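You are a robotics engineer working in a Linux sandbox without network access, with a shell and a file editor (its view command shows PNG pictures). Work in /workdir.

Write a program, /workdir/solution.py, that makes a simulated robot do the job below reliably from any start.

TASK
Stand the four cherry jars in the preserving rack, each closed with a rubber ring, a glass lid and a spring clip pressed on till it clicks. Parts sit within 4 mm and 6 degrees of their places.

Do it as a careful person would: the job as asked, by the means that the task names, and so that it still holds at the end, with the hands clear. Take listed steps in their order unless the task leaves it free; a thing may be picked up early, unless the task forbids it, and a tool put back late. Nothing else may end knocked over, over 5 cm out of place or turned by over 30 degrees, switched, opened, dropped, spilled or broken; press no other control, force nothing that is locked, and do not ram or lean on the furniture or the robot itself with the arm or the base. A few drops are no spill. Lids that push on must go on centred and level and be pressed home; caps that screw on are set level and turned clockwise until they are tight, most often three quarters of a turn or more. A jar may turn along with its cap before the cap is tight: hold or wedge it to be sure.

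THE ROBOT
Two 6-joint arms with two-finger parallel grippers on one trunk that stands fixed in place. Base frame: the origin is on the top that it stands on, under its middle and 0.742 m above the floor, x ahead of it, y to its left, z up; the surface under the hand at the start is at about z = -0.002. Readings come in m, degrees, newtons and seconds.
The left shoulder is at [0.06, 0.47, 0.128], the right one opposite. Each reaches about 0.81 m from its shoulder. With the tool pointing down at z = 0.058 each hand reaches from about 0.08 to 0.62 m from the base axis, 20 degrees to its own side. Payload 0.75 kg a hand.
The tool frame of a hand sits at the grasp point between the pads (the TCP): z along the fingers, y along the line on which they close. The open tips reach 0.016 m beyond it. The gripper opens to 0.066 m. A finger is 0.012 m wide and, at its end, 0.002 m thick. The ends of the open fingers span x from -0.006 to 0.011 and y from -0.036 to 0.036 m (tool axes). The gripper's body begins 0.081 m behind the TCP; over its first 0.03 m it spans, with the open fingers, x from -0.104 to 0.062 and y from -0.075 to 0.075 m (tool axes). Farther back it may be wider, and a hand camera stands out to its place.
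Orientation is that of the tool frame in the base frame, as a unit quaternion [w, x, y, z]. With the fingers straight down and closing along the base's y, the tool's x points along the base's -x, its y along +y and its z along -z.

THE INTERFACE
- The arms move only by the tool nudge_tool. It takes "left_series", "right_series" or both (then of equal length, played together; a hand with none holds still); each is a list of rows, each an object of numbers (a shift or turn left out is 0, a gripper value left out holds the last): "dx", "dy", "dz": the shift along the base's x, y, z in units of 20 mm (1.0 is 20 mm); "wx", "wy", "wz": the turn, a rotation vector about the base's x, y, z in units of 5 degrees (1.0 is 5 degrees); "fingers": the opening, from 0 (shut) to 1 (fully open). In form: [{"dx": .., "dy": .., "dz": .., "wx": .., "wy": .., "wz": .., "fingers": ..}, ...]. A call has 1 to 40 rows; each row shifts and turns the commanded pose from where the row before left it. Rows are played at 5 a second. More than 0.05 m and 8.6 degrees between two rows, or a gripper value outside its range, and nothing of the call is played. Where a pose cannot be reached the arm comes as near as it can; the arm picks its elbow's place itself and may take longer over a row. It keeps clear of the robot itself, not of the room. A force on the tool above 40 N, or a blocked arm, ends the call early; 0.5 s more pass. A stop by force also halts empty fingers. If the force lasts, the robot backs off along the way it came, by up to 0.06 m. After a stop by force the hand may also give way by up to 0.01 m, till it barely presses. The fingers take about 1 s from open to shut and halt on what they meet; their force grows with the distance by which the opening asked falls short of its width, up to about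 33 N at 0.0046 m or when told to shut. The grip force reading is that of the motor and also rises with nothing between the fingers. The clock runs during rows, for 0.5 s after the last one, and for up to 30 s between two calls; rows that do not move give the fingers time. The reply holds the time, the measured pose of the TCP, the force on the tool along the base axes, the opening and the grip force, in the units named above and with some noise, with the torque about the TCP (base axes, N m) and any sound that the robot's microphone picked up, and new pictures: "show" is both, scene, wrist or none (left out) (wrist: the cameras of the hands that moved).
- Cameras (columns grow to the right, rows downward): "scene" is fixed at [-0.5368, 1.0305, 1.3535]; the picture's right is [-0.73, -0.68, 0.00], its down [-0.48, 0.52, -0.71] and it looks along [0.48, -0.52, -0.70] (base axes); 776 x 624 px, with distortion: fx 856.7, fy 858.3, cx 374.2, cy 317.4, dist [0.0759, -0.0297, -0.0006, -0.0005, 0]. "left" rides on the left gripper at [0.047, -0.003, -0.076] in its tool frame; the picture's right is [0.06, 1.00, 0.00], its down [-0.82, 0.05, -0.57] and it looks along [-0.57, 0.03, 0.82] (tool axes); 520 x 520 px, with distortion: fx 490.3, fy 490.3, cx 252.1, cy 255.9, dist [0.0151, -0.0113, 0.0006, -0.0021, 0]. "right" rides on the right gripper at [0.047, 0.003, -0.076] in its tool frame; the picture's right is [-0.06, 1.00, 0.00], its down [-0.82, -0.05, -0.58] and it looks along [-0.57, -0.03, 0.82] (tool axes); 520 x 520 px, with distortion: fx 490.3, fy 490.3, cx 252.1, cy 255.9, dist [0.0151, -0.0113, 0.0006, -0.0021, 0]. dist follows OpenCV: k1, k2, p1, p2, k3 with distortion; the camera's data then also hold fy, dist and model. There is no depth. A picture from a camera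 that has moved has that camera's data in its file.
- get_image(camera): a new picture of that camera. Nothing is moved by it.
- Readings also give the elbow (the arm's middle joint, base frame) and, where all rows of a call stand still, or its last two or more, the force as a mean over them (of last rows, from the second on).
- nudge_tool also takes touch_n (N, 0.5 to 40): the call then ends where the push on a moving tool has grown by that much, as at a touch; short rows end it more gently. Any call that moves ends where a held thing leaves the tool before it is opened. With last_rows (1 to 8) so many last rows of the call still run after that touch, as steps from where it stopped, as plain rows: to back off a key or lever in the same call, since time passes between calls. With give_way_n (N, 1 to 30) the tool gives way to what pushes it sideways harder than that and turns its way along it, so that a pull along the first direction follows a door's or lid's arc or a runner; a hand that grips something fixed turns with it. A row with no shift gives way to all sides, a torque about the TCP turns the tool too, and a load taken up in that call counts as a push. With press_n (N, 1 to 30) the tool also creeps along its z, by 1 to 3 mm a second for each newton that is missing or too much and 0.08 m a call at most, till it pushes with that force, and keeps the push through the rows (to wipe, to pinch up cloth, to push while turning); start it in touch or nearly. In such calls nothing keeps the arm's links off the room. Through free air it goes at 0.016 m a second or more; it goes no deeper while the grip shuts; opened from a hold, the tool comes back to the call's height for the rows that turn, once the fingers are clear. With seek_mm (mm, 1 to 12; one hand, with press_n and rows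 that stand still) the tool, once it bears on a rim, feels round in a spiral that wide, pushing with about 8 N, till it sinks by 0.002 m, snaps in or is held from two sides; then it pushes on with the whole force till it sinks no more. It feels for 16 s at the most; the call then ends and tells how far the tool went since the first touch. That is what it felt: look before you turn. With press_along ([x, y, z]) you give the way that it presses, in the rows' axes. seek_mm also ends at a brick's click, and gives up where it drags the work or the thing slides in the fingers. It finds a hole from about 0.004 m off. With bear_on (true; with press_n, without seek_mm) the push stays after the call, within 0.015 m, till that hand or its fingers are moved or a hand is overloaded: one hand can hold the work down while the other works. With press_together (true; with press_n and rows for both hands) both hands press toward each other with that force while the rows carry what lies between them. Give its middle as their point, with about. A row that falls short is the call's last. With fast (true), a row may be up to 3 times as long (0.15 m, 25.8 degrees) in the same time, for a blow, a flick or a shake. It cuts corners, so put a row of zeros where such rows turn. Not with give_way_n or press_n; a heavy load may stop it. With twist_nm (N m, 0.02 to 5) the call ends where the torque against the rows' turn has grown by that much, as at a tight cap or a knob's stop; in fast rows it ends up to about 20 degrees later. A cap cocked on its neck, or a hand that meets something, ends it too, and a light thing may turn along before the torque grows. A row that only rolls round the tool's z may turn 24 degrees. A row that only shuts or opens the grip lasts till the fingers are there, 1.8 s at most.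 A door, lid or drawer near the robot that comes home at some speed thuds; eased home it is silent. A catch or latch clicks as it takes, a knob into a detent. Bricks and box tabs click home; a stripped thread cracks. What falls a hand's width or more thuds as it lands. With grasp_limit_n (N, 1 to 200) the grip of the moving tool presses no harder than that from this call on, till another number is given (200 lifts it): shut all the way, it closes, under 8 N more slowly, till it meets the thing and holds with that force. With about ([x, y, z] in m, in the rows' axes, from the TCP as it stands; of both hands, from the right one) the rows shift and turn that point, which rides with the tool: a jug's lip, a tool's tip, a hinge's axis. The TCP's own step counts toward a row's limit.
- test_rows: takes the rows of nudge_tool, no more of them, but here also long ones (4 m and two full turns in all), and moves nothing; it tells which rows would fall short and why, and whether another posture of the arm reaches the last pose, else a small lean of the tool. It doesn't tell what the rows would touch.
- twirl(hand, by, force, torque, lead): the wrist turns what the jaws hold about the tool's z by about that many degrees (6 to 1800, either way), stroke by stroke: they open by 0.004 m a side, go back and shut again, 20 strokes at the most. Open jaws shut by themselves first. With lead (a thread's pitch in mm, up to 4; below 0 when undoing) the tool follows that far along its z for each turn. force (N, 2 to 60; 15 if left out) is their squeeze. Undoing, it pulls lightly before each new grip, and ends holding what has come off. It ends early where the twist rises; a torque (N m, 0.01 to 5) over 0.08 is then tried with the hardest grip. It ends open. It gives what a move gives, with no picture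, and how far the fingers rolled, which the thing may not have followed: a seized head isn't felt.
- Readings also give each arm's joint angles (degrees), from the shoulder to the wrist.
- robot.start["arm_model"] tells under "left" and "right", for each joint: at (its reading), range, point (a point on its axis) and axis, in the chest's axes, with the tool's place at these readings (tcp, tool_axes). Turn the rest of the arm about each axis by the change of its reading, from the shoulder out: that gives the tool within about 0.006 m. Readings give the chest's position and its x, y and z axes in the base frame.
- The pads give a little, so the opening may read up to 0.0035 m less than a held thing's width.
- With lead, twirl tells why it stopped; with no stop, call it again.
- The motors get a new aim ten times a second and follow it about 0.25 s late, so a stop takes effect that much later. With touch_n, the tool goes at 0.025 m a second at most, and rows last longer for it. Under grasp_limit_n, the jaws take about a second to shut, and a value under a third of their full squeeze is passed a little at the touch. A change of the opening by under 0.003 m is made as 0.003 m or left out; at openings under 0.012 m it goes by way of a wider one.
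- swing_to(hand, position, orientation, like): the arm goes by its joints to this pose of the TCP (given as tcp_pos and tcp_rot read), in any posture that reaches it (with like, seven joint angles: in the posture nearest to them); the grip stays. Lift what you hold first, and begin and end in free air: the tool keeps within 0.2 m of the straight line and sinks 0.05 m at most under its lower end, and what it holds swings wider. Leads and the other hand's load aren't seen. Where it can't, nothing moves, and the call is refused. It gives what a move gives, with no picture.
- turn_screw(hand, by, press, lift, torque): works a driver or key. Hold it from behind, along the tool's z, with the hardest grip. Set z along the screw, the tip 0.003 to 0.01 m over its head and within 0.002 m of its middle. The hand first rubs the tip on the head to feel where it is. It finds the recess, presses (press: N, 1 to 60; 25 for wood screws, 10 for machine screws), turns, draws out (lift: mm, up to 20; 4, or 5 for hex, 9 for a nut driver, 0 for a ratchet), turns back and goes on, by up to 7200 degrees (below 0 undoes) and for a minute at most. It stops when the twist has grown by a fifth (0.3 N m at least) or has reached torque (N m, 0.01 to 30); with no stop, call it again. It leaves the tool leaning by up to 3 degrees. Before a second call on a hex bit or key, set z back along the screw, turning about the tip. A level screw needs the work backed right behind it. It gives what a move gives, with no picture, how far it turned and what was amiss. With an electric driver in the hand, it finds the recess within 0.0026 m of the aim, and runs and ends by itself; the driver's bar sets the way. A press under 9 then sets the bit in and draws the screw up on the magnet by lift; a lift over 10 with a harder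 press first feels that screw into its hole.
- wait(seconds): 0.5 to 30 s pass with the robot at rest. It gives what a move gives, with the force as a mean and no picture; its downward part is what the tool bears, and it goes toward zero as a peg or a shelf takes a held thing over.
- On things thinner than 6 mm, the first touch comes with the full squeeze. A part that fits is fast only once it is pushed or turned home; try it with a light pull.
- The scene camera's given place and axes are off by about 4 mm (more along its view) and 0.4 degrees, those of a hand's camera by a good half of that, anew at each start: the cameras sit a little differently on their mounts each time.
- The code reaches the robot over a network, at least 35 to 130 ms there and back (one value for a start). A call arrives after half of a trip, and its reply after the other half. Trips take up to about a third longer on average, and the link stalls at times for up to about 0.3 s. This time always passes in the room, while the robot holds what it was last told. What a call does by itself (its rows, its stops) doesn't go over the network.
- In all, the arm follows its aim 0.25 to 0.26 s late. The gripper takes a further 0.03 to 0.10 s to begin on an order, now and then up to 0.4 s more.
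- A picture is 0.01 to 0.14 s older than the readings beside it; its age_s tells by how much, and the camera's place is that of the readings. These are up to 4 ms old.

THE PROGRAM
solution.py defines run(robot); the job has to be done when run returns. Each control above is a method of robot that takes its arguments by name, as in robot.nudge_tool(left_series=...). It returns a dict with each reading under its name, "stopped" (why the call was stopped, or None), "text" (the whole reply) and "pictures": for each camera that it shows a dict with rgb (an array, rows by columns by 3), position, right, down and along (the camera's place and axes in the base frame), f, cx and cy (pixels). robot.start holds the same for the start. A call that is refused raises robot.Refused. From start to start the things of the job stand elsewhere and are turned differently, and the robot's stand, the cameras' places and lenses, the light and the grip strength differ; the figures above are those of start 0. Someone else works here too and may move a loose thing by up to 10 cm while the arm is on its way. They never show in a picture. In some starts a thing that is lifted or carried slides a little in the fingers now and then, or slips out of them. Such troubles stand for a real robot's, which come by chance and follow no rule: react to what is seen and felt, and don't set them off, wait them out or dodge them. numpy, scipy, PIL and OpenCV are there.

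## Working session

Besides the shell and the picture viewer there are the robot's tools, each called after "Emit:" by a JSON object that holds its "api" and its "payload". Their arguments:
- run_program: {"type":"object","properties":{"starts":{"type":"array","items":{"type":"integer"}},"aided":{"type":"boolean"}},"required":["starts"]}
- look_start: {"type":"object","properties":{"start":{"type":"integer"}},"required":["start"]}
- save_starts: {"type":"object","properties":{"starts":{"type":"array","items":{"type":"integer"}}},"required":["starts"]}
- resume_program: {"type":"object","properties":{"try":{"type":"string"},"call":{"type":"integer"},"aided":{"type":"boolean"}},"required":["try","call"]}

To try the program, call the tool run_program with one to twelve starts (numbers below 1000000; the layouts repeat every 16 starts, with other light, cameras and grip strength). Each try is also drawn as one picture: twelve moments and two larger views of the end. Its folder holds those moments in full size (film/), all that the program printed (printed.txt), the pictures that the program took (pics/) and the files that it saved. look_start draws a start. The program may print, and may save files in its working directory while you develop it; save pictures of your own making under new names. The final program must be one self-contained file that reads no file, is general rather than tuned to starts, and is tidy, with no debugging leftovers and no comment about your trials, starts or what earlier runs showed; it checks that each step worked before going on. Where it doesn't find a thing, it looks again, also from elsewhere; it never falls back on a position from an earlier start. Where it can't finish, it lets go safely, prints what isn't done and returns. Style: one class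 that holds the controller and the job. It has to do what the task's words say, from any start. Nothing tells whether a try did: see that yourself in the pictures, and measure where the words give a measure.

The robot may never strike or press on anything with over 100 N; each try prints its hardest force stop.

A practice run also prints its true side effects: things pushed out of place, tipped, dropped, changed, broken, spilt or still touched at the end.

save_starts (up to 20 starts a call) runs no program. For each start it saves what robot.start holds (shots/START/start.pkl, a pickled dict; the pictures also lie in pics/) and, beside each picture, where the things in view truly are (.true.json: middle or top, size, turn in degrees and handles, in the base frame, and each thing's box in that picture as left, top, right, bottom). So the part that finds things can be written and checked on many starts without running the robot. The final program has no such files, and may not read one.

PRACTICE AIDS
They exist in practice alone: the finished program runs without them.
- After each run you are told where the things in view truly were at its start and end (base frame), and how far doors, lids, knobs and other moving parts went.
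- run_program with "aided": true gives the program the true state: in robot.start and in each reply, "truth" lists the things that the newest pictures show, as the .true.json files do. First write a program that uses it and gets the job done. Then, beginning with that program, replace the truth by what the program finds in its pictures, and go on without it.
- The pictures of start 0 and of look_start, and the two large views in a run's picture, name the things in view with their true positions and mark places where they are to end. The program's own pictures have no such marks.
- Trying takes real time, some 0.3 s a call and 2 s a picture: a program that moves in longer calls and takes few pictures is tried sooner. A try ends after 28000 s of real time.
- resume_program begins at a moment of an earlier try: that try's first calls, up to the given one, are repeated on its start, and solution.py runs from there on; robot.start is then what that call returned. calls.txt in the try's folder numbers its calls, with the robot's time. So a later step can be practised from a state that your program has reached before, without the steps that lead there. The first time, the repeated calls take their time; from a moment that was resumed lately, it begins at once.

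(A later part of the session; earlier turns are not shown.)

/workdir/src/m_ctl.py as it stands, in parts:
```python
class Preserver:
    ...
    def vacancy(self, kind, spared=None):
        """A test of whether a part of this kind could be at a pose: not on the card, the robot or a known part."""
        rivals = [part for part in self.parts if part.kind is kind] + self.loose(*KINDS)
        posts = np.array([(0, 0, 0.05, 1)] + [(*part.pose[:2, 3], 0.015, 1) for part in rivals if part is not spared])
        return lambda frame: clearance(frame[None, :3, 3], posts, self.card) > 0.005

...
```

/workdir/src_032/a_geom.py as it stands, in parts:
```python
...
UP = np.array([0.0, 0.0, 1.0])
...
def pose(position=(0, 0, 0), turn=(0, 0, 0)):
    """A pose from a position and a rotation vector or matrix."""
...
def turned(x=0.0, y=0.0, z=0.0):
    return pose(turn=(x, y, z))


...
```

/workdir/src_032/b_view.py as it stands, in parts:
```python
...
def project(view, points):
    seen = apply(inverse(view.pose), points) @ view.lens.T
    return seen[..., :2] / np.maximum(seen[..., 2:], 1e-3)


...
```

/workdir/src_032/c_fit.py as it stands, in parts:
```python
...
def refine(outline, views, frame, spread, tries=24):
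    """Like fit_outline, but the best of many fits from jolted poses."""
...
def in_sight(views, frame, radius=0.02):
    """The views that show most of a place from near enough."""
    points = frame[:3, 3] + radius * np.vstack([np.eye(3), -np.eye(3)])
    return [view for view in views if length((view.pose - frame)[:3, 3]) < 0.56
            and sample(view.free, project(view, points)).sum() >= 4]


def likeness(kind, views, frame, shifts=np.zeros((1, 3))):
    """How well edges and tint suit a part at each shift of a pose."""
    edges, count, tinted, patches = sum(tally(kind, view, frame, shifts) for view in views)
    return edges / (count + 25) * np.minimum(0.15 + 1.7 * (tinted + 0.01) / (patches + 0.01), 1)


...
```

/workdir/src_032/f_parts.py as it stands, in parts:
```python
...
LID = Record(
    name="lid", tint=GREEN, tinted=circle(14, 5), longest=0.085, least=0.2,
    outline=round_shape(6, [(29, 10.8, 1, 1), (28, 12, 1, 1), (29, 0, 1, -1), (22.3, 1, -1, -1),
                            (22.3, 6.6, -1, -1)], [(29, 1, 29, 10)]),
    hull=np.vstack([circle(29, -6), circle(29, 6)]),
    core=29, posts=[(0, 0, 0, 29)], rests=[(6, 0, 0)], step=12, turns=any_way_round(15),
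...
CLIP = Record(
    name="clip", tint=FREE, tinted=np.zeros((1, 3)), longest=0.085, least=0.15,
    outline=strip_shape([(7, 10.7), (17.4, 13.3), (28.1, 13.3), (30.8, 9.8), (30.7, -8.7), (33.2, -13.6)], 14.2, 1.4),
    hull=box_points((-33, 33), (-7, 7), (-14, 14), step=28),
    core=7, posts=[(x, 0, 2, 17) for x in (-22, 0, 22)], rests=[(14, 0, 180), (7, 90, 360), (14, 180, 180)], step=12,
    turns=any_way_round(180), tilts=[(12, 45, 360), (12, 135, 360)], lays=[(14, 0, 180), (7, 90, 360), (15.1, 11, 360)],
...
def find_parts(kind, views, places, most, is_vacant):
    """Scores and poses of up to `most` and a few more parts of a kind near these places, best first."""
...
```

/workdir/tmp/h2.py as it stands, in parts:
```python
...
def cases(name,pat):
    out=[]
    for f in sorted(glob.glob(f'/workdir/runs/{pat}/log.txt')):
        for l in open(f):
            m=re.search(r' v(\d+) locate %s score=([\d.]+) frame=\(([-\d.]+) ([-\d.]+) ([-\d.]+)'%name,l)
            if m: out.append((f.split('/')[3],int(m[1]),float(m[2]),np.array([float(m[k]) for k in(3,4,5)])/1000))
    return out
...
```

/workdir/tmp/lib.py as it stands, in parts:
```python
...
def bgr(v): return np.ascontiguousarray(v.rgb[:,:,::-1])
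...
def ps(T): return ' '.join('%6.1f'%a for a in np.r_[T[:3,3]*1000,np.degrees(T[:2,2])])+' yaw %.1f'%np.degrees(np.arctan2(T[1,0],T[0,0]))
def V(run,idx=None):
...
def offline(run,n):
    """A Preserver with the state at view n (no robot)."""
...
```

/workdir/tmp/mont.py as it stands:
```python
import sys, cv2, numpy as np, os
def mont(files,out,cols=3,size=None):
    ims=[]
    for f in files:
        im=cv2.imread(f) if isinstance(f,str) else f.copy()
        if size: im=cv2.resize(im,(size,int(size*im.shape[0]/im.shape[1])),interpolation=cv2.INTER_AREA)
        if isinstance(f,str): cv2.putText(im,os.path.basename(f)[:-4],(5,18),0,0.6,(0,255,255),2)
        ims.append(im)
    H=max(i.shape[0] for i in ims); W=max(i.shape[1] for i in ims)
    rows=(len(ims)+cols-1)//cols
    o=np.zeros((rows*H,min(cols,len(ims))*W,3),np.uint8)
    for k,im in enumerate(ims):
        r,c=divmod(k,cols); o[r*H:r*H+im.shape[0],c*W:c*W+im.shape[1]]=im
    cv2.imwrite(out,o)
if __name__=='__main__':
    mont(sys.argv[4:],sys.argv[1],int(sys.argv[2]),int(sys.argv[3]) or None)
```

Emit:
{"api": "run_program", "payload": {"starts": [1001,20003,300004,400007,51208,600011,7013,800015], "aided": true}}

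```text
start 1001: the program ran to its end; ended at 2536 s after 1263 calls; force stops 0; side effects: none; picture: runs/033_start1001/film.png
truly, at the start (base frame, m): preserving rack middle [0.335, 0.08, 0.05], turned -91.0 degrees; cherry jar middle [0.445, 0.229, 0.037], turned 9.0 degrees; rubber ring middle [0.247, -0.1, 0.018], turned -91.0 degrees; glass lid middle [0.441, -0.376, -0.001], turned -50.0 degrees; cherry jar middle [0.421, 0.362, 0.037], turned 3.0 degrees; rubber ring middle [0.246, -0.198, 0.018], turned -91.0 degrees; glass lid middle [0.353, -0.211, 0.007], turned -110.0 degrees; cherry jar middle [0.406, 0.564, 0.02], turned -13.0 degrees; rubber ring middle [0.244, -0.296, 0.018], turned -91.0 degrees; glass lid middle [0.404, -0.109, 0.007], turned -43.0 degrees; cherry jar middle [0.329, 0.26, 0.037], turned -97.0 degrees; rubber ring middle [0.342, -0.102, 0.018], turned -91.0 degrees; glass lid middle [0.328, -0.362, 0.004], turned -177.0 degrees; spring clip middle [0.232, 0.468, 0.008], turned 146.0 degrees; spring clip middle [0.232, 0.349, 0.008], turned 74.0 degrees; spring clip middle [0.147, 0.247, 0.0], turned -134.0 degrees
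truly, at the end (base frame, m): preserving rack middle [0.335, 0.08, 0.05], turned -91.0 degrees; cherry jar middle [0.379, 0.037, 0.037], turned 158.0 degrees; rubber ring middle [0.293, 0.123, 0.066], turned -79.0 degrees; glass lid middle [0.292, 0.038, 0.073], turned -103.0 degrees; cherry jar middle [0.292, 0.039, 0.037], turned -169.0 degrees; rubber ring middle [0.379, 0.037, 0.066], turned 16.0 degrees; glass lid middle [0.294, 0.123, 0.073], turned -96.0 degrees; cherry jar middle [0.293, 0.123, 0.037], turned -177.0 degrees; rubber ring middle [0.292, 0.038, 0.066], turned 119.0 degrees; glass lid middle [0.378, 0.123, 0.073], turned -146.0 degrees; cherry jar middle [0.378, 0.124, 0.037], turned 19.0 degrees; rubber ring middle [0.378, 0.124, 0.066], turned 128.0 degrees; glass lid middle [0.379, 0.037, 0.073], turned 2.0 degrees; spring clip middle [0.293, 0.124, 0.07], turned 88.0 degrees; spring clip middle [0.292, 0.039, 0.07], turned -89.0 degrees; spring clip middle [0.379, 0.037, 0.07], turned 88.0 degrees
247 s: DROP jar
380 s: a jar cannot be reached
550 s: stopped in row 6 (left hand): the held thing left the tool; the commanded pose is now the measured one
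1045 s: DROP ring
1548 s: DROP lid
1861 s: DROP clip
Jar 1: closed
Jar 2: closed
Jar 3: closed
Jar 4: closed

start 20003: the program ran to its end; ended at 2193 s after 1122 calls; force stops 0; side effects: none; picture: runs/033_start20003/film.png
truly, at the start (base frame, m): preserving rack middle [0.389, -0.047, 0.052], turned -89.0 degrees; cherry jar middle [0.45, 0.116, 0.04], turned 172.0 degrees; rubber ring middle [0.292, -0.24, 0.02], turned -81.0 degrees; glass lid middle [0.557, -0.457, 0.006], turned -85.0 degrees; cherry jar middle [0.474, 0.253, 0.04], turned -48.0 degrees; rubber ring middle [0.308, -0.336, 0.02], turned -81.0 degrees; glass lid middle [0.527, -0.307, 0.009], turned 37.0 degrees; cherry jar middle [0.394, 0.379, 0.04], turned 144.0 degrees; rubber ring middle [0.323, -0.433, 0.02], turned -81.0 degrees; glass lid middle [0.447, -0.209, 0.009], turned -54.0 degrees; cherry jar middle [0.341, 0.143, 0.04], turned 51.0 degrees; rubber ring middle [0.386, -0.225, 0.02], turned -81.0 degrees; glass lid middle [0.437, -0.361, 0.009], turned -53.0 degrees; spring clip middle [0.183, 0.344, 0.008], turned 28.0 degrees; spring clip middle [0.174, 0.249, 0.006], turned -159.0 degrees; spring clip middle [0.158, 0.053, 0.002], turned 156.0 degrees
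truly, at the end (base frame, m): preserving rack middle [0.389, -0.047, 0.052], turned -89.0 degrees; cherry jar middle [0.431, -0.091, 0.04], turned -171.0 degrees; rubber ring middle [0.345, -0.002, 0.068], turned -147.0 degrees; glass lid middle [0.346, -0.089, 0.076], turned -159.0 degrees; cherry jar middle [0.433, -0.004, 0.04], turned 118.0 degrees; rubber ring middle [0.431, -0.091, 0.068], turned -151.0 degrees; glass lid middle [0.345, -0.003, 0.076], turned -140.0 degrees; cherry jar middle [0.345, -0.003, 0.04], turned -156.0 degrees; rubber ring middle [0.346, -0.09, 0.068], turned 124.0 degrees; glass lid middle [0.433, -0.004, 0.076], turned -7.0 degrees; cherry jar middle [0.346, -0.089, 0.04], turned 162.0 degrees; rubber ring middle [0.433, -0.004, 0.068], turned -118.0 degrees; glass lid middle [0.43, -0.091, 0.076], turned 110.0 degrees; spring clip middle [0.433, -0.004, 0.072], turned -90.0 degrees; spring clip middle [0.345, -0.003, 0.072], turned -91.0 degrees; spring clip middle [0.431, -0.091, 0.072], turned -91.0 degrees
314 s: DROP jar
653 s: DROP ring
1116 s: DROP lid
1773 s: DROP clip
Jar 1: closed
Jar 2: closed
Jar 3: closed
Jar 4: closed

start 300004: the program ran to its end; ended at 2239 s after 1129 calls; force stops 0; side effects: none; picture: runs/033_start300004/film.png
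truly, at the start (base frame, m): preserving rack middle [0.368, 0.031, 0.057], turned -4.0 degrees; cherry jar middle [0.494, 0.226, 0.045], turned -95.0 degrees; rubber ring middle [0.246, -0.138, 0.025], turned -94.0 degrees; glass lid middle [0.383, -0.368, 0.014], turned -10.0 degrees; cherry jar middle [0.404, 0.498, 0.041], turned 63.0 degrees; rubber ring middle [0.239, -0.236, 0.025], turned -94.0 degrees; glass lid middle [0.295, -0.196, 0.014], turned -13.0 degrees; cherry jar middle [0.436, 0.363, 0.045], turned 172.0 degrees; rubber ring middle [0.232, -0.333, 0.025], turned -94.0 degrees; glass lid middle [0.426, -0.144, 0.014], turned 12.0 degrees; cherry jar middle [0.4, 0.235, 0.045], turned -95.0 degrees; rubber ring middle [0.341, -0.145, 0.025], turned -94.0 degrees; glass lid middle [0.302, -0.286, 0.014], turned -151.0 degrees; spring clip middle [0.257, 0.392, 0.012], turned -30.0 degrees; spring clip middle [0.278, 0.333, 0.015], turned 24.0 degrees; spring clip middle [0.244, 0.263, 0.012], turned -157.0 degrees
truly, at the end (base frame, m): preserving rack middle [0.368, 0.031, 0.057], turned -4.0 degrees; cherry jar middle [0.324, -0.01, 0.045], turned -56.0 degrees; rubber ring middle [0.329, 0.076, 0.073], turned 83.0 degrees; glass lid middle [0.323, -0.01, 0.081], turned 26.0 degrees; cherry jar middle [0.33, 0.076, 0.045], turned -73.0 degrees; rubber ring middle [0.407, -0.014, 0.073], turned -174.0 degrees; glass lid middle [0.33, 0.075, 0.081], turned 42.0 degrees; cherry jar middle [0.414, 0.072, 0.045], turned 19.0 degrees; rubber ring middle [0.323, -0.009, 0.073], turned 121.0 degrees; glass lid middle [0.414, 0.072, 0.081], turned 57.0 degrees; cherry jar middle [0.407, -0.015, 0.045], turned 67.0 degrees; rubber ring middle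 [0.415, 0.072, 0.073], turned 164.0 degrees; glass lid middle [0.406, -0.015, 0.081], turned -124.0 degrees; spring clip middle [0.414, 0.072, 0.077], turned 87.0 degrees; spring clip middle [0.324, -0.01, 0.077], turned -94.0 degrees; spring clip middle [0.407, -0.015, 0.077], turned -94.0 degrees
300 s: DROP jar
688 s: DROP ring
1179 s: DROP lid
1656 s: DROP clip
Jar 1: closed
Jar 2: closed
Jar 3: closed
Jar 4: closed

start 400007: the program ran to its end; ended at 2355 s after 1183 calls; force stops 0; side effects: none; picture: runs/033_start400007/film.png
truly, at the start (base frame, m): preserving rack middle [0.357, -0.008, 0.048], turned -83.0 degrees; cherry jar middle [0.428, 0.193, 0.035], turned 15.0 degrees; rubber ring middle [0.254, -0.185, 0.016], turned -92.0 degrees; glass lid middle [0.462, -0.367, 0.005], turned -4.0 degrees; cherry jar middle [0.352, 0.416, 0.035], turned -162.0 degrees; rubber ring middle [0.25, -0.283, 0.016], turned -92.0 degrees; glass lid middle [0.353, -0.424, 0.005], turned 35.0 degrees; cherry jar middle [0.442, 0.402, 0.035], turned 171.0 degrees; rubber ring middle [0.246, -0.381, 0.016], turned -92.0 degrees; glass lid middle [0.454, -0.17, 0.005], turned 24.0 degrees; cherry jar middle [0.315, 0.193, 0.035], turned 93.0 degrees; rubber ring middle [0.349, -0.189, 0.016], turned -92.0 degrees; glass lid middle [0.298, -0.325, 0.005], turned 153.0 degrees; spring clip middle [0.12, 0.314, -0.002], turned -48.0 degrees; spring clip middle [0.098, 0.19, -0.002], turned 96.0 degrees; spring clip middle [0.243, 0.168, 0.013], turned -86.0 degrees
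truly, at the end (base frame, m): preserving rack middle [0.357, -0.008, 0.048], turned -83.0 degrees; cherry jar middle [0.32, -0.054, 0.035], turned 145.0 degrees; rubber ring middle [0.308, 0.03, 0.064], turned 83.0 degrees; glass lid middle [0.405, -0.044, 0.071], turned 11.0 degrees; cherry jar middle [0.308, 0.03, 0.035], turned -94.0 degrees; rubber ring middle [0.405, -0.043, 0.064], turned 78.0 degrees; glass lid middle [0.321, -0.054, 0.071], turned -152.0 degrees; cherry jar middle [0.396, 0.041, 0.035], turned 150.0 degrees; rubber ring middle [0.321, -0.055, 0.064], turned 125.0 degrees; glass lid middle [0.396, 0.042, 0.071], turned -42.0 degrees; cherry jar middle [0.405, -0.043, 0.035], turned -139.0 degrees; rubber ring middle [0.396, 0.042, 0.064], turned 113.0 degrees; glass lid middle [0.307, 0.029, 0.071], turned 176.0 degrees; spring clip middle [0.308, 0.03, 0.068], turned 97.0 degrees; spring clip middle [0.396, 0.041, 0.068], turned 98.0 degrees; spring clip middle [0.405, -0.043, 0.068], turned -82.0 degrees
316 s: DROP jar
513 s: a jar is not where it was seen
914 s: DROP ring
1242 s: DROP lid
1584 s: DROP clip
2256 s: a clip does not click
Jar 1: closed
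Jar 2: closed
Jar 3: closed
Jar 4: closed

start 51208: the program ran to its end; ended at 2710 s after 1282 calls; force stops 0; side effects: none; picture: runs/033_start51208/film.png
truly, at the start (base frame, m): preserving rack middle [0.296, 0.042, 0.056], turned -103.0 degrees; cherry jar middle [0.441, 0.249, 0.044], turned -90.0 degrees; rubber ring middle [0.214, -0.142, 0.025], turned -88.0 degrees; glass lid middle [0.467, -0.305, 0.011], turned -111.0 degrees; cherry jar middle [0.45, 0.358, 0.044], turned -163.0 degrees; rubber ring middle [0.216, -0.24, 0.025], turned -89.0 degrees; glass lid middle [0.364, -0.23, 0.013], turned -43.0 degrees; cherry jar middle [0.418, 0.457, 0.044], turned 15.0 degrees; rubber ring middle [0.217, -0.338, 0.025], turned -89.0 degrees; glass lid middle [0.404, -0.138, 0.013], turned -89.0 degrees; cherry jar middle [0.324, 0.284, 0.044], turned 52.0 degrees; rubber ring middle [0.309, -0.14, 0.025], turned -89.0 degrees; glass lid middle [0.274, -0.331, 0.013], turned -25.0 degrees; spring clip middle [0.225, 0.489, 0.014], turned -60.0 degrees; spring clip middle [0.153, 0.26, 0.006], turned 110.0 degrees; spring clip middle [0.314, 0.457, 0.014], turned -177.0 degrees
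truly, at the end (base frame, m): preserving rack middle [0.296, 0.042, 0.056], turned -103.0 degrees; cherry jar middle [0.244, 0.009, 0.044], turned -71.0 degrees; rubber ring middle [0.348, 0.075, 0.073], turned -90.0 degrees; glass lid middle [0.245, 0.008, 0.08], turned -89.0 degrees; cherry jar middle [0.348, 0.074, 0.044], turned 169.0 degrees; rubber ring middle [0.329, -0.009, 0.073], turned -148.0 degrees; glass lid middle [0.265, 0.093, 0.08], turned 110.0 degrees; cherry jar middle [0.264, 0.093, 0.044], turned -95.0 degrees; rubber ring middle [0.244, 0.008, 0.073], turned 93.0 degrees; glass lid middle [0.347, 0.075, 0.08], turned -56.0 degrees; cherry jar middle [0.329, -0.01, 0.044], turned 159.0 degrees; rubber ring middle [0.265, 0.093, 0.073], turned -120.0 degrees; glass lid middle [0.328, -0.009, 0.08], turned 109.0 degrees; spring clip middle [0.264, 0.093, 0.076], turned -103.0 degrees; spring clip middle [0.329, -0.01, 0.076], turned -102.0 degrees; spring clip middle [0.244, 0.009, 0.076], turned -104.0 degrees
323 s: DROP jar
722 s: DROP ring
902 s: the ring has been moved
1343 s: a part does not sit in its place
1381 s: the ring is squeezed
1546 s: stopped in row 4 (right hand): the held thing left the tool; the commanded pose is now the measured one
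1834 s: DROP clip
Jar 1: closed
Jar 2: closed
Jar 3: closed
Jar 4: closed

start 600011: the program ran to its end; ended at 3309 s after 1600 calls; force stops 0; side effects: none; picture: runs/033_start600011/film.png
truly, at the start (base frame, m): preserving rack middle [0.391, -0.007, 0.054], turned -99.0 degrees; cherry jar middle [0.499, 0.148, 0.041], turned 85.0 degrees; rubber ring middle [0.255, -0.161, 0.022], turned -97.0 degrees; glass lid middle [0.24, -0.424, 0.007], turned 50.0 degrees; cherry jar middle [0.459, 0.291, 0.041], turned 43.0 degrees; rubber ring middle [0.244, -0.258, 0.022], turned -97.0 degrees; glass lid middle [0.34, -0.326, 0.011], turned -134.0 degrees; cherry jar middle [0.515, 0.415, 0.041], turned 15.0 degrees; rubber ring middle [0.232, -0.355, 0.022], turned -97.0 degrees; glass lid middle [0.444, -0.183, 0.011], turned -97.0 degrees; cherry jar middle [0.393, 0.189, 0.041], turned -97.0 degrees; rubber ring middle [0.35, -0.172, 0.022], turned -97.0 degrees; glass lid middle [0.328, -0.226, 0.011], turned 140.0 degrees; spring clip middle [0.261, 0.42, 0.008], turned -57.0 degrees; spring clip middle [0.312, 0.241, 0.012], turned -83.0 degrees; spring clip middle [0.242, 0.235, 0.01], turned 41.0 degrees
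truly, at the end (base frame, m): preserving rack middle [0.343, 0.03, 0.054], turned -100.0 degrees; cherry jar middle [0.294, -0.004, 0.041], turned -105.0 degrees; rubber ring middle [0.307, 0.078, 0.07], turned -11.0 degrees; glass lid middle [0.294, -0.003, 0.077], turned -155.0 degrees; cherry jar middle [0.393, 0.063, 0.041], turned 18.0 degrees; rubber ring middle [0.377, -0.019, 0.07], turned 175.0 degrees; glass lid middle [0.377, -0.02, 0.077], turned -69.0 degrees; cherry jar middle [0.307, 0.079, 0.041], turned 49.0 degrees; rubber ring middle [0.293, -0.003, 0.07], turned 135.0 degrees; glass lid middle [0.393, 0.062, 0.077], turned -59.0 degrees; cherry jar middle [0.377, -0.019, 0.041], turned 129.0 degrees; rubber ring middle [0.393, 0.063, 0.07], turned -163.0 degrees; glass lid middle [0.306, 0.079, 0.077], turned -5.0 degrees; spring clip middle [0.307, 0.079, 0.074], turned -103.0 degrees; spring clip middle [0.404, 0.12, 0.009], turned -13.0 degrees; spring clip middle [0.377, -0.019, 0.074], turned 78.0 degrees
341 s: DROP jar
986 s: DROP ring
1347 s: DROP lid
1784 s: DROP clip
2335 s: a clip is not where it was seen
2477 s: a clip is not where it was seen
2620 s: a clip is not where it was seen
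2748 s: a clip is not where it was seen
2887 s: a clip is not where it was seen
3028 s: a clip is not where it was seen
3154 s: a clip is not where it was seen
3297 s: a clip is not where it was seen
Jar 1: closed
Jar 2: closed
Jar 3: closed
Jar 4: NOT DONE, it lacks clip, the click

start 7013: the program ran to its end; ended at 2478 s after 1195 calls; force stops 0; side effects: none; picture: runs/033_start7013/film.png
truly, at the start (base frame, m): preserving rack middle [0.333, -0.02, 0.055], turned -93.0 degrees; cherry jar middle [0.436, 0.161, 0.043], turned -127.0 degrees; rubber ring middle [0.238, -0.197, 0.024], turned -93.0 degrees; glass lid middle [0.442, -0.44, 0.012], turned -172.0 degrees; cherry jar middle [0.501, 0.253, 0.043], turned 13.0 degrees; rubber ring middle [0.233, -0.294, 0.024], turned -93.0 degrees; glass lid middle [0.422, -0.305, 0.012], turned -93.0 degrees; cherry jar middle [0.378, 0.358, 0.043], turned -162.0 degrees; rubber ring middle [0.227, -0.392, 0.024], turned -93.0 degrees; glass lid middle [0.412, -0.172, 0.012], turned -99.0 degrees; cherry jar middle [0.354, 0.161, 0.043], turned -93.0 degrees; rubber ring middle [0.333, -0.202, 0.024], turned -93.0 degrees; glass lid middle [0.295, -0.293, 0.012], turned 132.0 degrees; spring clip middle [0.237, 0.43, 0.012], turned 178.0 degrees; spring clip middle [0.092, 0.162, 0.005], turned -22.0 degrees; spring clip middle [0.255, 0.135, 0.013], turned -89.0 degrees
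truly, at the end (base frame, m): preserving rack middle [0.333, -0.02, 0.055], turned -93.0 degrees; cherry jar middle [0.288, -0.059, 0.043], turned -25.0 degrees; rubber ring middle [0.294, 0.027, 0.072], turned -146.0 degrees; glass lid middle [0.371, -0.065, 0.079], turned -144.0 degrees; cherry jar middle [0.379, 0.021, 0.043], turned -140.0 degrees; rubber ring middle [0.372, -0.066, 0.072], turned 146.0 degrees; glass lid middle [0.295, 0.027, 0.079], turned -92.0 degrees; cherry jar middle [0.294, 0.027, 0.043], turned 104.0 degrees; rubber ring middle [0.289, -0.06, 0.072], turned 128.0 degrees; glass lid middle [0.288, -0.059, 0.079], turned 97.0 degrees; cherry jar middle [0.372, -0.066, 0.043], turned 93.0 degrees; rubber ring middle [0.379, 0.021, 0.072], turned 43.0 degrees; glass lid middle [0.378, 0.021, 0.079], turned -23.0 degrees; spring clip middle [0.294, 0.027, 0.075], turned 85.0 degrees; spring clip middle [0.372, -0.066, 0.075], turned 86.0 degrees; spring clip middle [0.288, -0.059, 0.075], turned -94.0 degrees
252 s: DROP jar
814 s: DROP ring
1100 s: DROP lid
1654 s: DROP clip
Jar 1: closed
Jar 2: closed
Jar 3: closed
Jar 4: closed

start 800015: the program ran to its end; ended at 3322 s after 1692 calls; force stops 0; side effects: none; picture: runs/033_start800015/film.png
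truly, at the start (base frame, m): preserving rack middle [0.327, 0.052, 0.05], turned -91.0 degrees; cherry jar middle [0.433, 0.235, 0.037], turned 81.0 degrees; rubber ring middle [0.213, -0.118, 0.018], turned -90.0 degrees; glass lid middle [0.426, -0.299, 0.007], turned -63.0 degrees; cherry jar middle [0.363, 0.417, 0.037], turned 101.0 degrees; rubber ring middle [0.213, -0.216, 0.018], turned -90.0 degrees; glass lid middle [0.343, -0.326, 0.007], turned -84.0 degrees; cherry jar middle [0.469, 0.388, 0.037], turned -46.0 degrees; rubber ring middle [0.214, -0.314, 0.018], turned -90.0 degrees; glass lid middle [0.403, -0.117, 0.007], turned -90.0 degrees; cherry jar middle [0.332, 0.21, 0.037], turned 176.0 degrees; rubber ring middle [0.308, -0.118, 0.018], turned -90.0 degrees; glass lid middle [0.284, -0.19, 0.007], turned -115.0 degrees; spring clip middle [0.211, 0.509, 0.0], turned 7.0 degrees; spring clip middle [0.149, 0.186, 0.0], turned 89.0 degrees; spring clip middle [0.243, 0.194, 0.004], turned -24.0 degrees
truly, at the end (base frame, m): preserving rack middle [0.327, 0.051, 0.05], turned -91.0 degrees; cherry jar middle [0.285, 0.007, 0.037], turned -36.0 degrees; rubber ring middle [0.285, 0.094, 0.066], turned -24.0 degrees; glass lid middle [0.369, 0.008, 0.073], turned -39.0 degrees; cherry jar middle [0.372, 0.095, 0.037], turned -79.0 degrees; rubber ring middle [0.37, 0.008, 0.066], turned -168.0 degrees; glass lid middle [0.286, 0.005, 0.08], turned -63.0 degrees; cherry jar middle [0.286, 0.094, 0.037], turned -71.0 degrees; rubber ring middle [0.285, 0.006, 0.066], turned -53.0 degrees; glass lid middle [0.372, 0.095, 0.073], turned -71.0 degrees; cherry jar middle [0.369, 0.008, 0.037], turned 161.0 degrees; rubber ring middle [0.372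, 0.095, 0.066], turned 148.0 degrees; glass lid middle [0.285, 0.093, 0.073], turned -25.0 degrees; spring clip middle [0.286, 0.094, 0.069], turned -89.0 degrees; spring clip middle [0.284, 0.005, 0.076], turned 89.0 degrees; spring clip middle [0.369, 0.008, 0.069], turned 89.0 degrees
381 s: DROP jar
800 s: DROP ring
1062 s: a part does not sit in its place
1110 s: the ring is squeezed
1366 s: DROP lid
1792 s: a part does not sit in its place
1808 s: a lid is not where it was seen
1988 s: the lid does not go into its place
2134 s: DROP clip
2462 s: a part does not sit in its place
2534 s: a part does not sit in its place
2613 s: a part does not sit in its place
2687 s: a part does not sit in its place
2769 s: a part does not sit in its place
2846 s: a part does not sit in its place
2929 s: a part does not sit in its place
3007 s: a part does not sit in its place
Jar 1: closed
Jar 2: closed
Jar 3: closed
Jar 4: NOT DONE, it lacks clip, the click
```

```bash
cd /workdir && grep -h "DROP.*rack" runs/033_*/log.txt | grep -v "jar" | cut -c1-110 | head -0; awk '$1+0>=1340 && $1+0<=2110' runs/033_start800015/log.txt | grep "survey lid\|locate\|plan\|TROUBLE\|DROP\|held\|sits lid.*(28[0-9].[0-9] [0-9]*\.\|creep put_on" | grep -v "sits.* [89][0-9]\.[0-9] 7" | awk '$1<1500||$1>1720' | sed 's/frame=//;s/score=//;s/share=//' | cut -c1-165
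```

```text
1344 c658 v200 locate lid 0.63 (345.2 -327.4 6.6 t0.1 y-0) TRUE d[2.2 -1.4 -0.4] t0 y-84
1344 c658 v200 plan lid right 2 cost=[0 0 0] goals=1 (284.9 6.9 73.8 t0.0 y89) 
1366 c670 v201 DROP lid (341.3 -329.9 140.5 t0.3 y-120) rack (327.8 48.2 1.4 t0.0 y-1)
1366 c670 v201 TROUBLE DROP lid 
1476 c724 v225 survey lid 0.44@342,-330,6/1 
1728 c833 v251 held clip 0.34 step=[-0.5 -0.1 0.6 -0.2 -0.8 0.2] before=0.32 step0=[-0.1 0 0] (369.3 7.7 107.7 t0.9 y-91) TRUE d[0.3 -1.3 -0.3] t3 y89
1732 c836 v251   creep put_on 3 [0.7 -0.1 0.8] F [-3.4 5.3 -1.6]
1734 c837 v251   creep put_on 1 [-0.3 0 0.7] F [0.4 -1.2 0.8]
1746 c845 v253 sits lid 0.28 bare=0.06 off=[0.2 0.4 0.3] (284.8 6.5 74.2 t0.3 y89) TRUE d[0.8 -1.5 1.2] t0 y174
1785 c864 v255 sits lid 0.04 bare=0.43 off=[0.5 -0.6 1.7] (285.0 6.3 73.2 t1.7 y89) TRUE d[-84.0 -1.7 0.2] t0 y-39
1792 c869 v257 sits lid 0.07 bare=0.46 off=[0.4 -2.5 1.9] (285.1 6.5 71.3 t1.9 y89) TRUE d[-83.9 -1.5 -1.7] t0 y-39
1792 c869 v257 TROUBLE a part does not sit in its place 
1808 c881 v261 locate lid 0.00 (285.5 6.4 62.1 t3.0 y89) TRUE d[-83.5 -1.6 -10.9] t0 y-39
1808 c881 v261 TROUBLE a lid is not where it was seen 
1905 c935 v285 survey lid 0.30@198,3,-0/1 
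1930 c940 v287 locate lid 0.48 (198.0 2.9 0.7 t0.3 y0) TRUE d[1.0 -2.1 1.7] t180 y58
1930 c940 v287 plan lid left 2 cost=[0 0 0] goals=1 (285.2 6.5 73.8 t0.0 y90) 
1957 c955 v290 held lid 0.31 step=[-0.2 0.1 0.6 -0.1 0.3 0] before=0.30 step0=[-0.1 0.1 0.4] (286.9 7.2 94.2 t0.5 y-120) TRUE d[0.9 -0.8 1.2] t180 y117
1961 c958 v290   creep put_on 3 [-0.2 0.8 -0.1] F [-2.0 5.0 -1.3]
1962 c959 v290   creep put_on 1 [0.1 -1.2 7.2] F [-0.4 0.1 14.3]
1966 c963 v292 held lid 0.32 step=[0.2 -0.2 -0.5 0.4 0.8 0] before=0.30 step0=[0.1 -0.1 0] (284.2 6.9 93.5 t0.8 y-121) TRUE d[0.2 -1.1 1.5] t179 y117
1968 c964 v292   creep put_on 1 [0.5 -0.2 -0.9] F [0.5 -0.8 0.7]
1969 c965 v292   creep put_on 1 [0.5 -0.5 7.0] F [-1.6 0.9 16.6]
1973 c969 v294 held lid 0.31 step=[0.4 0.1 -0.4 0.3 0.5 0] before=0.30 step0=[0.3 0.1 -0.1] (284.5 5.5 96.2 t0.8 y-120) TRUE d[0.5 -1.5 1.2] t179 y117
1977 c971 v294   creep put_on 2 [-0.4 0.1 0.8] F [0.9 -1.3 -1.6]
1978 c972 v294   creep put_on 1 [0.7 0.3 7.3] F [-1.0 0.6 15.9]
1982 c976 v296 held lid 0.30 step=[-0.6 -0.2 -0.1 0.2 0.2 0] before=0.29 step0=[-0.6 -0.1 0.1] (285.9 8.0 96.5 t0.3 y-120) TRUE d[0.9 -1.0 1.5] t179 y117
1986 c979 v296   creep put_on 3 [0.4 0.7 -0.2] F [0.9 -1.4 0.3]
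1987 c980 v296   creep put_on 1 [0.2 -0.5 7.2] F [-1.2 0.4 16.5]
1988 c981 v296 TROUBLE the lid does not go into its place 
2019 c995 v300 locate lid 0.48 (198.5 2.7 0.7 t0.2 y-134) 
2019 c995 v300 plan lid left 3 cost=[0.1 0.2 0] goals=1 (285.4 5.9 73.8 t0.0 y90) 
2041 c1008 v303 held lid 0.39 step=[-0.2 -0.2 0.8 0 -0.2 0] before=0.37 step0=[-0.1 -0.2 0.5] (284.3 6.7 94.5 t0.4 y-120) TRUE d[0.3 -1.3 1.5] t180 y-65
2045 c1011 v303   creep put_on 3 [-0.2 -0.5 -0.5] F [1.1 0.1 0.4]
2046 c1012 v303   creep put_on 1 [0.2 -1.8 7.1] F [-0.6 1.2 15.2]
2050 c1016 v305 held lid 0.38 step=[0 0.2 0.1 0.2 0.4 0] before=0.37 step0=[0 0.1 0.1] (287.9 6.8 96.7 t0.4 y-120) TRUE d[0.9 -1.2 1.7] t179 y-64
2053 c1018 v305   creep put_on 2 [-0.9 0 -0.8] F [-1.0 1.0 0]
2054 c1019 v305   creep put_on 1 [-0.5 -1.9 6.6] F [-0.9 1.5 16.0]
2058 c1023 v307 held lid 0.40 step=[-0.2 -0.1 -0.9 0.1 0.7 0] before=0.37 step0=[-0.4 0 -0.3] (286.6 5.2 95.9 t0.7 y-120) TRUE d[0.6 -1.8 1.9] t179 y-64
2062 c1026 v307   creep put_on 3 [-0.4 -0.4 0.6] F [-2.1 4.2 -0.7]
2065 c1029 v307   creep put_on 3 [0.6 -2.5 4.3] F [1.9 -2.6 15.7]
2070 c1033 v309 held lid 0.36 step=[0.1 0 -3.8 0.4 0.6 -0.1] before=0.15 step0=[-0.1 0.1 -0.3] (284.9 6.2 100.9 t0.9 y-120) TRUE d[0.9 -0.8 0.9] t179 y-64
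2073 c1035 v309   creep put_on 2 [0.3 0.1 0.2] F [1.2 -4.1 0.2]
2074 c1036 v309   creep put_on 1 [0.8 -0.4 3.0] F [1.2 1.6 11.6]
2085 c1042 v311 sits lid 0.10 bare=0.08 off=[2.3 -0.7 2.5] (284.1 4.4 73.1 t2.5 y90) TRUE d[1.1 -0.6 -6.9] t180 y-64
2095 c1047 v313 locate clip 0.68 (148.3 183.7 -0.3 t89.2 y89) TRUE d[-0.7 -2.3 -0.3] t90 y89
2095 c1047 v313 plan clip left 25 cost=[0.4 2.9 14.6] goals=241 (248.0 240.0 16.5 t11.0 y-90) 
```

```bash
cd /workdir && awk '$1+0>=1730' runs/033_start600011/log.txt | grep "survey clip\|locate\|DROP.*rack" | sed 's/frame=//;s/score=//;s/share=//;s/TRUE.*//' | cut -c1-150
```

```text
1762 c871 v267 locate clip 0.61 (360.6 227.1 17.3 t0.2 y123) 
1784 c888 v268 DROP clip (385.0 155.3 135.7 t0.4 y-68) rack (343.3 32.1 3.8 t0.0 y-11)
1879 c942 v292 survey clip 0.31@261,422,7/93 0.25@243,236,9/87 0.23@376,314,10/90 0.16@409,-418,15/177 0.13@608,-629,14/179 0.08@166,-609,7/85 
1912 c952 v296 locate clip 0.62 (242.6 237.1 8.6 t80.8 y41) 
1963 c975 v301 locate clip 0.61 (312.4 207.7 17.2 t0.1 y122) 
2048 c1031 v310 locate clip 0.74 (373.8 313.1 10.5 t89.0 y66) 
2099 c1053 v315 locate clip 0.62 (331.2 315.6 17.8 t0.5 y-3) 
2180 c1101 v324 locate clip 0.58 (260.4 422.1 7.1 t90.3 y-57) 
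2239 c1125 v329 locate clip 0.63 (337.4 393.7 17.4 t0.1 y0) 
2335 c1179 v340 locate clip 0.00 (408.8 -425.9 15.8 t166.5 y-7) 
2450 c1233 v364 survey clip 0.17@214,-631,14/3 0.16@309,-407,14/176 0.09@352,-411,14/179 
2477 c1238 v366 locate clip 0.00 (212.4 -630.6 11.2 t19.3 y-5) 
2592 c1293 v390 survey clip 0.10@139,-564,7/90 0.09@356,-413,14/5 0.09@317,-409,14/5 
2620 c1298 v392 locate clip 0.00 (138.0 -566.2 5.1 t86.7 y-1) 
2724 c1353 v416 survey clip 0.13@204,-390,14/178 0.11@337,622,14/179 0.10@196,639,14/178 
2748 c1358 v418 locate clip 0.00 (210.5 -389.0 11.1 t168.1 y-8) 
2862 c1412 v442 survey clip 0.16@309,-407,14/177 0.09@140,-371,7/89 0.08@211,638,7/90 
2887 c1417 v444 locate clip 0.00 (310.6 -404.8 11.8 t173.2 y-11) 
2999 c1472 v468 survey clip 0.09@199,-605,14/2 0.08@543,387,6/90 
3028 c1477 v470 locate clip 0.00 (189.6 -613.4 21.9 t8.4 y84) 
3131 c1532 v494 survey clip 0.07@415,-420,14/1 0.04@189,-610,7/94 0.08@364,-604,13/2 
3154 c1537 v496 locate clip 0.00 (369.9 -607.7 16.6 t21.8 y-13) 
3271 c1591 v520 survey clip 0.09@348,-628,14/178 0.08@210,638,7/90 0.08@394,-622,7/90 
3297 c1596 v522 locate clip 0.00 (335.2 -629.4 12.9 t158.9 y87) 
```

```bash
cd /workdir && awk '$1+0>=1746 && $1+0<=1785' runs/033_start800015/log.txt | grep -v "sits" | sed 's/frame=//;s/score=//;s/share=//' | cut -c1-165; cat tmp/f1.py; cd tmp; python3 f1.py 033_start800015 843 864; ls ../runs/033_start800015/film
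```

```text
1746 c845 v253 rack 0.39 step=[-0.1 0 0 0 0 -0.1] 
1749 c846 v253   fingers press 0.0 25.0 [-0.2 0 0]
1765 c853 v253   creep press 4 [0.3 -0.4 -0.3] F [3.7 -6.7 0.2]
1767 c855 v253 push 8 False step=[0.8 -0.9 1.9 -0.4 0 0.1] force=[-3.8 6.3 7.0] 
1768 c856 v253 push 12 False step=[0.7 -0.9 1.9 -0.4 0 0] force=[1.3 -0.8 8.0] 
1769 c857 v253   TEXT left follow follow (369.0 11.1 99.7 t179.6 y-75) ['heard: snap']
1769 c857 v253 push 16 True step=[0.7 -0.5 1.0 -0.4 -0.2 0] force=[1.3 0.6 16.2] 
1785 c864 v255 rack 0.34 step=[-0.2 0.1 0 0 0 0] 
from lib import *
run,a,b=sys.argv[1],int(sys.argv[2]),int(sys.argv[3])
arms,_=pickle.load(open(f'../runs/{run}/cal.pkl','rb'))
for p in pickle.load(open(f'../runs/{run}/plays.pkl','rb')):
    if a<=p.call<=b:
        A=arms[p.hand]; print(p.call,p.tag[:12],'err',difference(true_tool(A,p.wanted),true_tool(A,p.joints))[:3].round(1),'cmd',difference(tool_pose(A,p.joints),tool_pose(A,p.command))[:3].round(1),'F',p.force,'dq',(p.command-p.joints).round(1),'q',p.joints.round())
844 follow/follo err [2.  0.  0.6] cmd [-1.4 -1.9  5.7] F [-0.5, 2.7, -0.2] dq [-0.3 -0.5 -0.4  0.1 -0.1 -0.4] q [-76.  19.  73.  26.  93. -15.]
849 follow/follo err [-0.7  0.4  1.9] cmd [ 2.6 -1.1  7. ] F [-3.2, 5.9, -1.8] dq [ 0.2 -0.  -1.3  0.   0.4 -0. ] q [ -59.   45.   40.    6.   94. -161.]
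850 follow/follo err [ 0.5  1.5 -1.6] cmd [ 1.6 -0.9  6.2] F [0.5, -1.9, 1.9] dq [-0.  -0.3 -0.6  0.3  0.1  0.1] q [ -58.   45.   44.    6.   90. -161.]
851 follow/follo err [ 0.6 -0.4  4.2] cmd [-0.5 -2.4  5.5] F [-3.6, 5.5, -0.9] dq [-0.2 -0.7  0.3  0.1 -0.7 -0.3] q [ -59.   45.   42.    6.   92. -161.]
852 follow/follo err [ 0.5 -0.9  1.4] cmd [-0.2 -0.7 26.1] F [3.9, -7.1, 1.3] dq [ 0.  -3.1  0.7 -0.2 -0.7 -0.2] q [ -59.   45.   43.    6.   91. -161.]
853 follow/follo err [ 0.3 -0.4 -0.3] cmd [ 0.7 -0.1 27.2] F [3.7, -6.7, 0.2] dq [ 0.2 -3.1  0.5 -0.3 -0.5 -0. ] q [ -59.   45.   44.    6.   91. -161.]
854 follow/follo err [ 0.4 -0.5  2.1] cmd [ 0.8 -0.3 24.8] F [2.7, -5.1, 2.0] dq [ 0.1 -2.5 -0.  -0.2  0.   0.1] q [ -59.   45.   46.    6.   88. -161.]
855 follow/follo err [ 0.8 -0.9  1.9] cmd [-0.4  0.7 -2.5] F [-3.8, 6.3, 7.0] dq [ 0.  -0.   0.5 -0.1 -0.2  0.2] q [ -58.   45.   45.    6.   89. -161.]
856 follow/follo err [ 0.7 -0.9  1.9] cmd [-2.9  0.5 -5.7] F [1.3, -0.8, 8.0] dq [-0.2  0.   1.1  0.1 -0.5  0.1] q [ -58.   45.   45.    6.   89. -161.]
857 follow/follo err [ 0.7 -0.5  1. ] cmd [ -3.6   0.8 -12.3] F [1.3, 0.6, 16.2] dq [-0.2  0.8  0.8 -0.1 -0.2 -0. ] q [ -59.   45.   46.    6.   89. -161.]
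858 follow/follo err [ 1.1 -1.5  1. ] cmd [-1.1 -1.2  7. ] F [-2.6, 4.5, -0.5] dq [-0.2 -1.1  0.7  0.1 -0.6 -0.2] q [ -59.   45.   44.    6.   90. -161.]
859 follow/follo err [-0.8 -0.2 -0.5] cmd [ 0.1 -1.5  8.5] F [-3.6, 6.8, -2.3] dq [-0.1  0.4 -2.4  0.2  1.2 -0. ] q [ -59.   47.   30.    6.  102. -161.]
861 follow/follo err [-0.3 -0.5  0.1] cmd [-1.   2.  18.1] F [1.4, -2.5, 0.0] dq [ 0.2 -2.2 -0.2 -0.2  0.1  0.2] q [-44.  19.  74. -14.  92.  16.]
863 follow/follo err [ 0.5 -1.8  1.3] cmd [ 0.1 -0.2  5. ] F [-1.1, 2.2, -0.3] dq [-0.1 -0.5 -0.1  0.3 -0.1 -0.3] q [-76.  19.  73.  26.  93. -15.]
00_0s.png
01_58s.png
02_150s.png
03_262s.png
04_532s.png
05_817s.png
06_1129s.png
07_1394s.png
08_1901s.png
09_2345s.png
10_3041s.png
11_3322s.png
```

```bash
cd /workdir/tmp && cat > h4.py <<'E'
from lib import *
ims=[]
for run,n,p in (('033_start800015',287,(198,2.9,0.7)),('033_start800015',200,(345.2,-327.4,6.6))):
    for v in V(run,[n-2,n-1]):
        c=project(v,np.array(p)/1000).astype(int); ims.append(bgr(v)[c[1]-110:c[1]+110,c[0]-110:c[0]+110])
mont(ims,'m.png',4,330)
E
python3 h4.py
```

```text
(no output)
```

View /workdir/tmp/m.png

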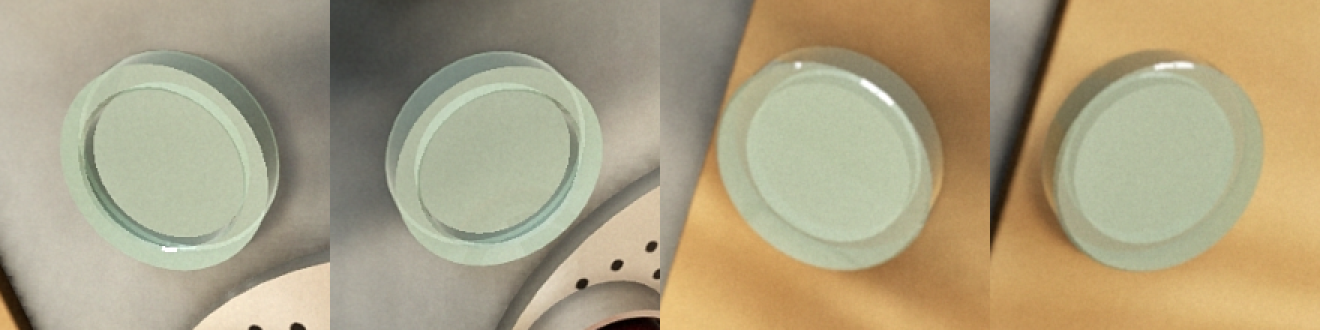

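```bash
cd /workdir/tmp && cat > h5.py <<'E'
from lib import *
from h2 import cases
from multiprocessing import Pool
def one(c):
    run,n,sc,p=c
    if sc<0.2: return None
    try: vs=V(run,[n-2,n-1])
    except Exception as e: return None
    R=[]
    for roll in (0,180):
        f=pose(p)@turned(x=roll)
        for _ in range(2): f,share=refine(LID.outline,vs,f,(6,6,6,14,14,14),30)
        R+=[share,share*likeness(LID,vs,f)[0],(f[2,3]-p[2])*1000]
    return run,n,np.array(R)
if __name__=='__main__':
    with Pool(2) as P: R=[r for r in P.map(one,cases('lid','03[123]_*')+cases('lid','027*')) if r]
    R.sort(key=lambda r:-r[2][3]/r[2][0]); print(len(R))
    for r in R[:8]+R[-2:]: print(r[0],r[1],r[2].round(2),round(r[2][3]/r[2][0],2))
E
time OMP_NUM_THREADS=1 python3 h5.py
```

```text
148
033_start800015 300 [ 0.47  0.32 -0.01  0.66  0.47 -1.37] 1.4
033_start800015 287 [ 0.48  0.33  0.02  0.64  0.45 -1.28] 1.34
031_start63 126 [ 0.51  0.36  0.02  0.39  0.28 -1.94] 0.78
033_start600011 253 [ 0.61  0.42  0.01  0.47  0.32 -3.21] 0.77
033_start7013 168 [ 0.54  0.35 -0.03  0.4   0.27 -1.44] 0.75
032_start53 159 [ 0.52  0.34  0.01  0.39  0.26 -1.29] 0.75
032_start62 156 [ 0.62  0.43  0.01  0.46  0.31 -2.55] 0.75
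027_start44 145 [ 0.7   0.49  0.04  0.52  0.35 -4.27] 0.74
027_start41 126 [ 0.62  0.43 -0.03  0.38  0.25 -1.4 ] 0.6
027_start40 135 [ 0.63  0.45  0.    0.38  0.25 -3.5 ] 0.6
real	1m5.534s
user	2m4.704s
sys	0m2.640s
```

```bash
cd /workdir/tmp && cat > h6.py <<'E'
from lib import *
ims=[]; p=pose((0.404,0.12,0.009)); run='033_start600011'
for a in (340,366,392):
    vs=in_sight(V(run,range(a,a+24)),p); s,m=offline(run,a+5)
    print([v.n for v in vs],[('%.2f'%sc,ps(f)) for sc,f in find_parts(CLIP,vs,[p[:3,3]-0.009*UP],1,lambda f:True)][:1],s.vacancy(LID)(p),ps(s.card),[(t['centre'],t['tilt']) for t in m.truth if 'clip' in t['name']][:3])
    for v in vs[:7]:
        c=project(v,p[:3,3]).astype(int).clip(80,440); ims.append(bgr(v)[c[1]-80:c[1]+80,c[0]-80:c[0]+80])
    ims+=[ims[-1]*0]*(-len(ims)%7)
mont(ims,'m.png',7,200)
E
python3 h6.py
```

```text
[341, 349, 350, 354, 359, 361, 362, 363] [('0.07', ' 405.7  122.3    6.3    9.9   56.1 yaw 170.0')] True  537.1  -16.1   -4.2    0.0    0.0 yaw -10.5 [([0.307, 0.079, 0.074], 0), ([0.404, 0.12, 0.009], 118), ([0.377, -0.019, 0.074], 0)]
[367, 375, 376, 379, 380, 385, 387, 388, 389] [('0.08', ' 405.5  122.8    7.5   10.0   55.6 yaw 169.7')] True  537.1  -16.1   -4.2    0.0    0.0 yaw -10.5 [([0.307, 0.079, 0.074], 0), ([0.404, 0.12, 0.009], 118), ([0.377, -0.019, 0.074], 0)]
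[392, 393, 401, 402, 405, 411, 413, 414, 415] [('0.06', ' 406.5  122.7    3.9   10.8   56.1 yaw 169.0')] True  537.1  -16.1   -4.2    0.0    0.0 yaw -10.5 [([0.307, 0.079, 0.074], 0), ([0.404, 0.12, 0.009], 118), ([0.377, -0.019, 0.074], 0)]
```

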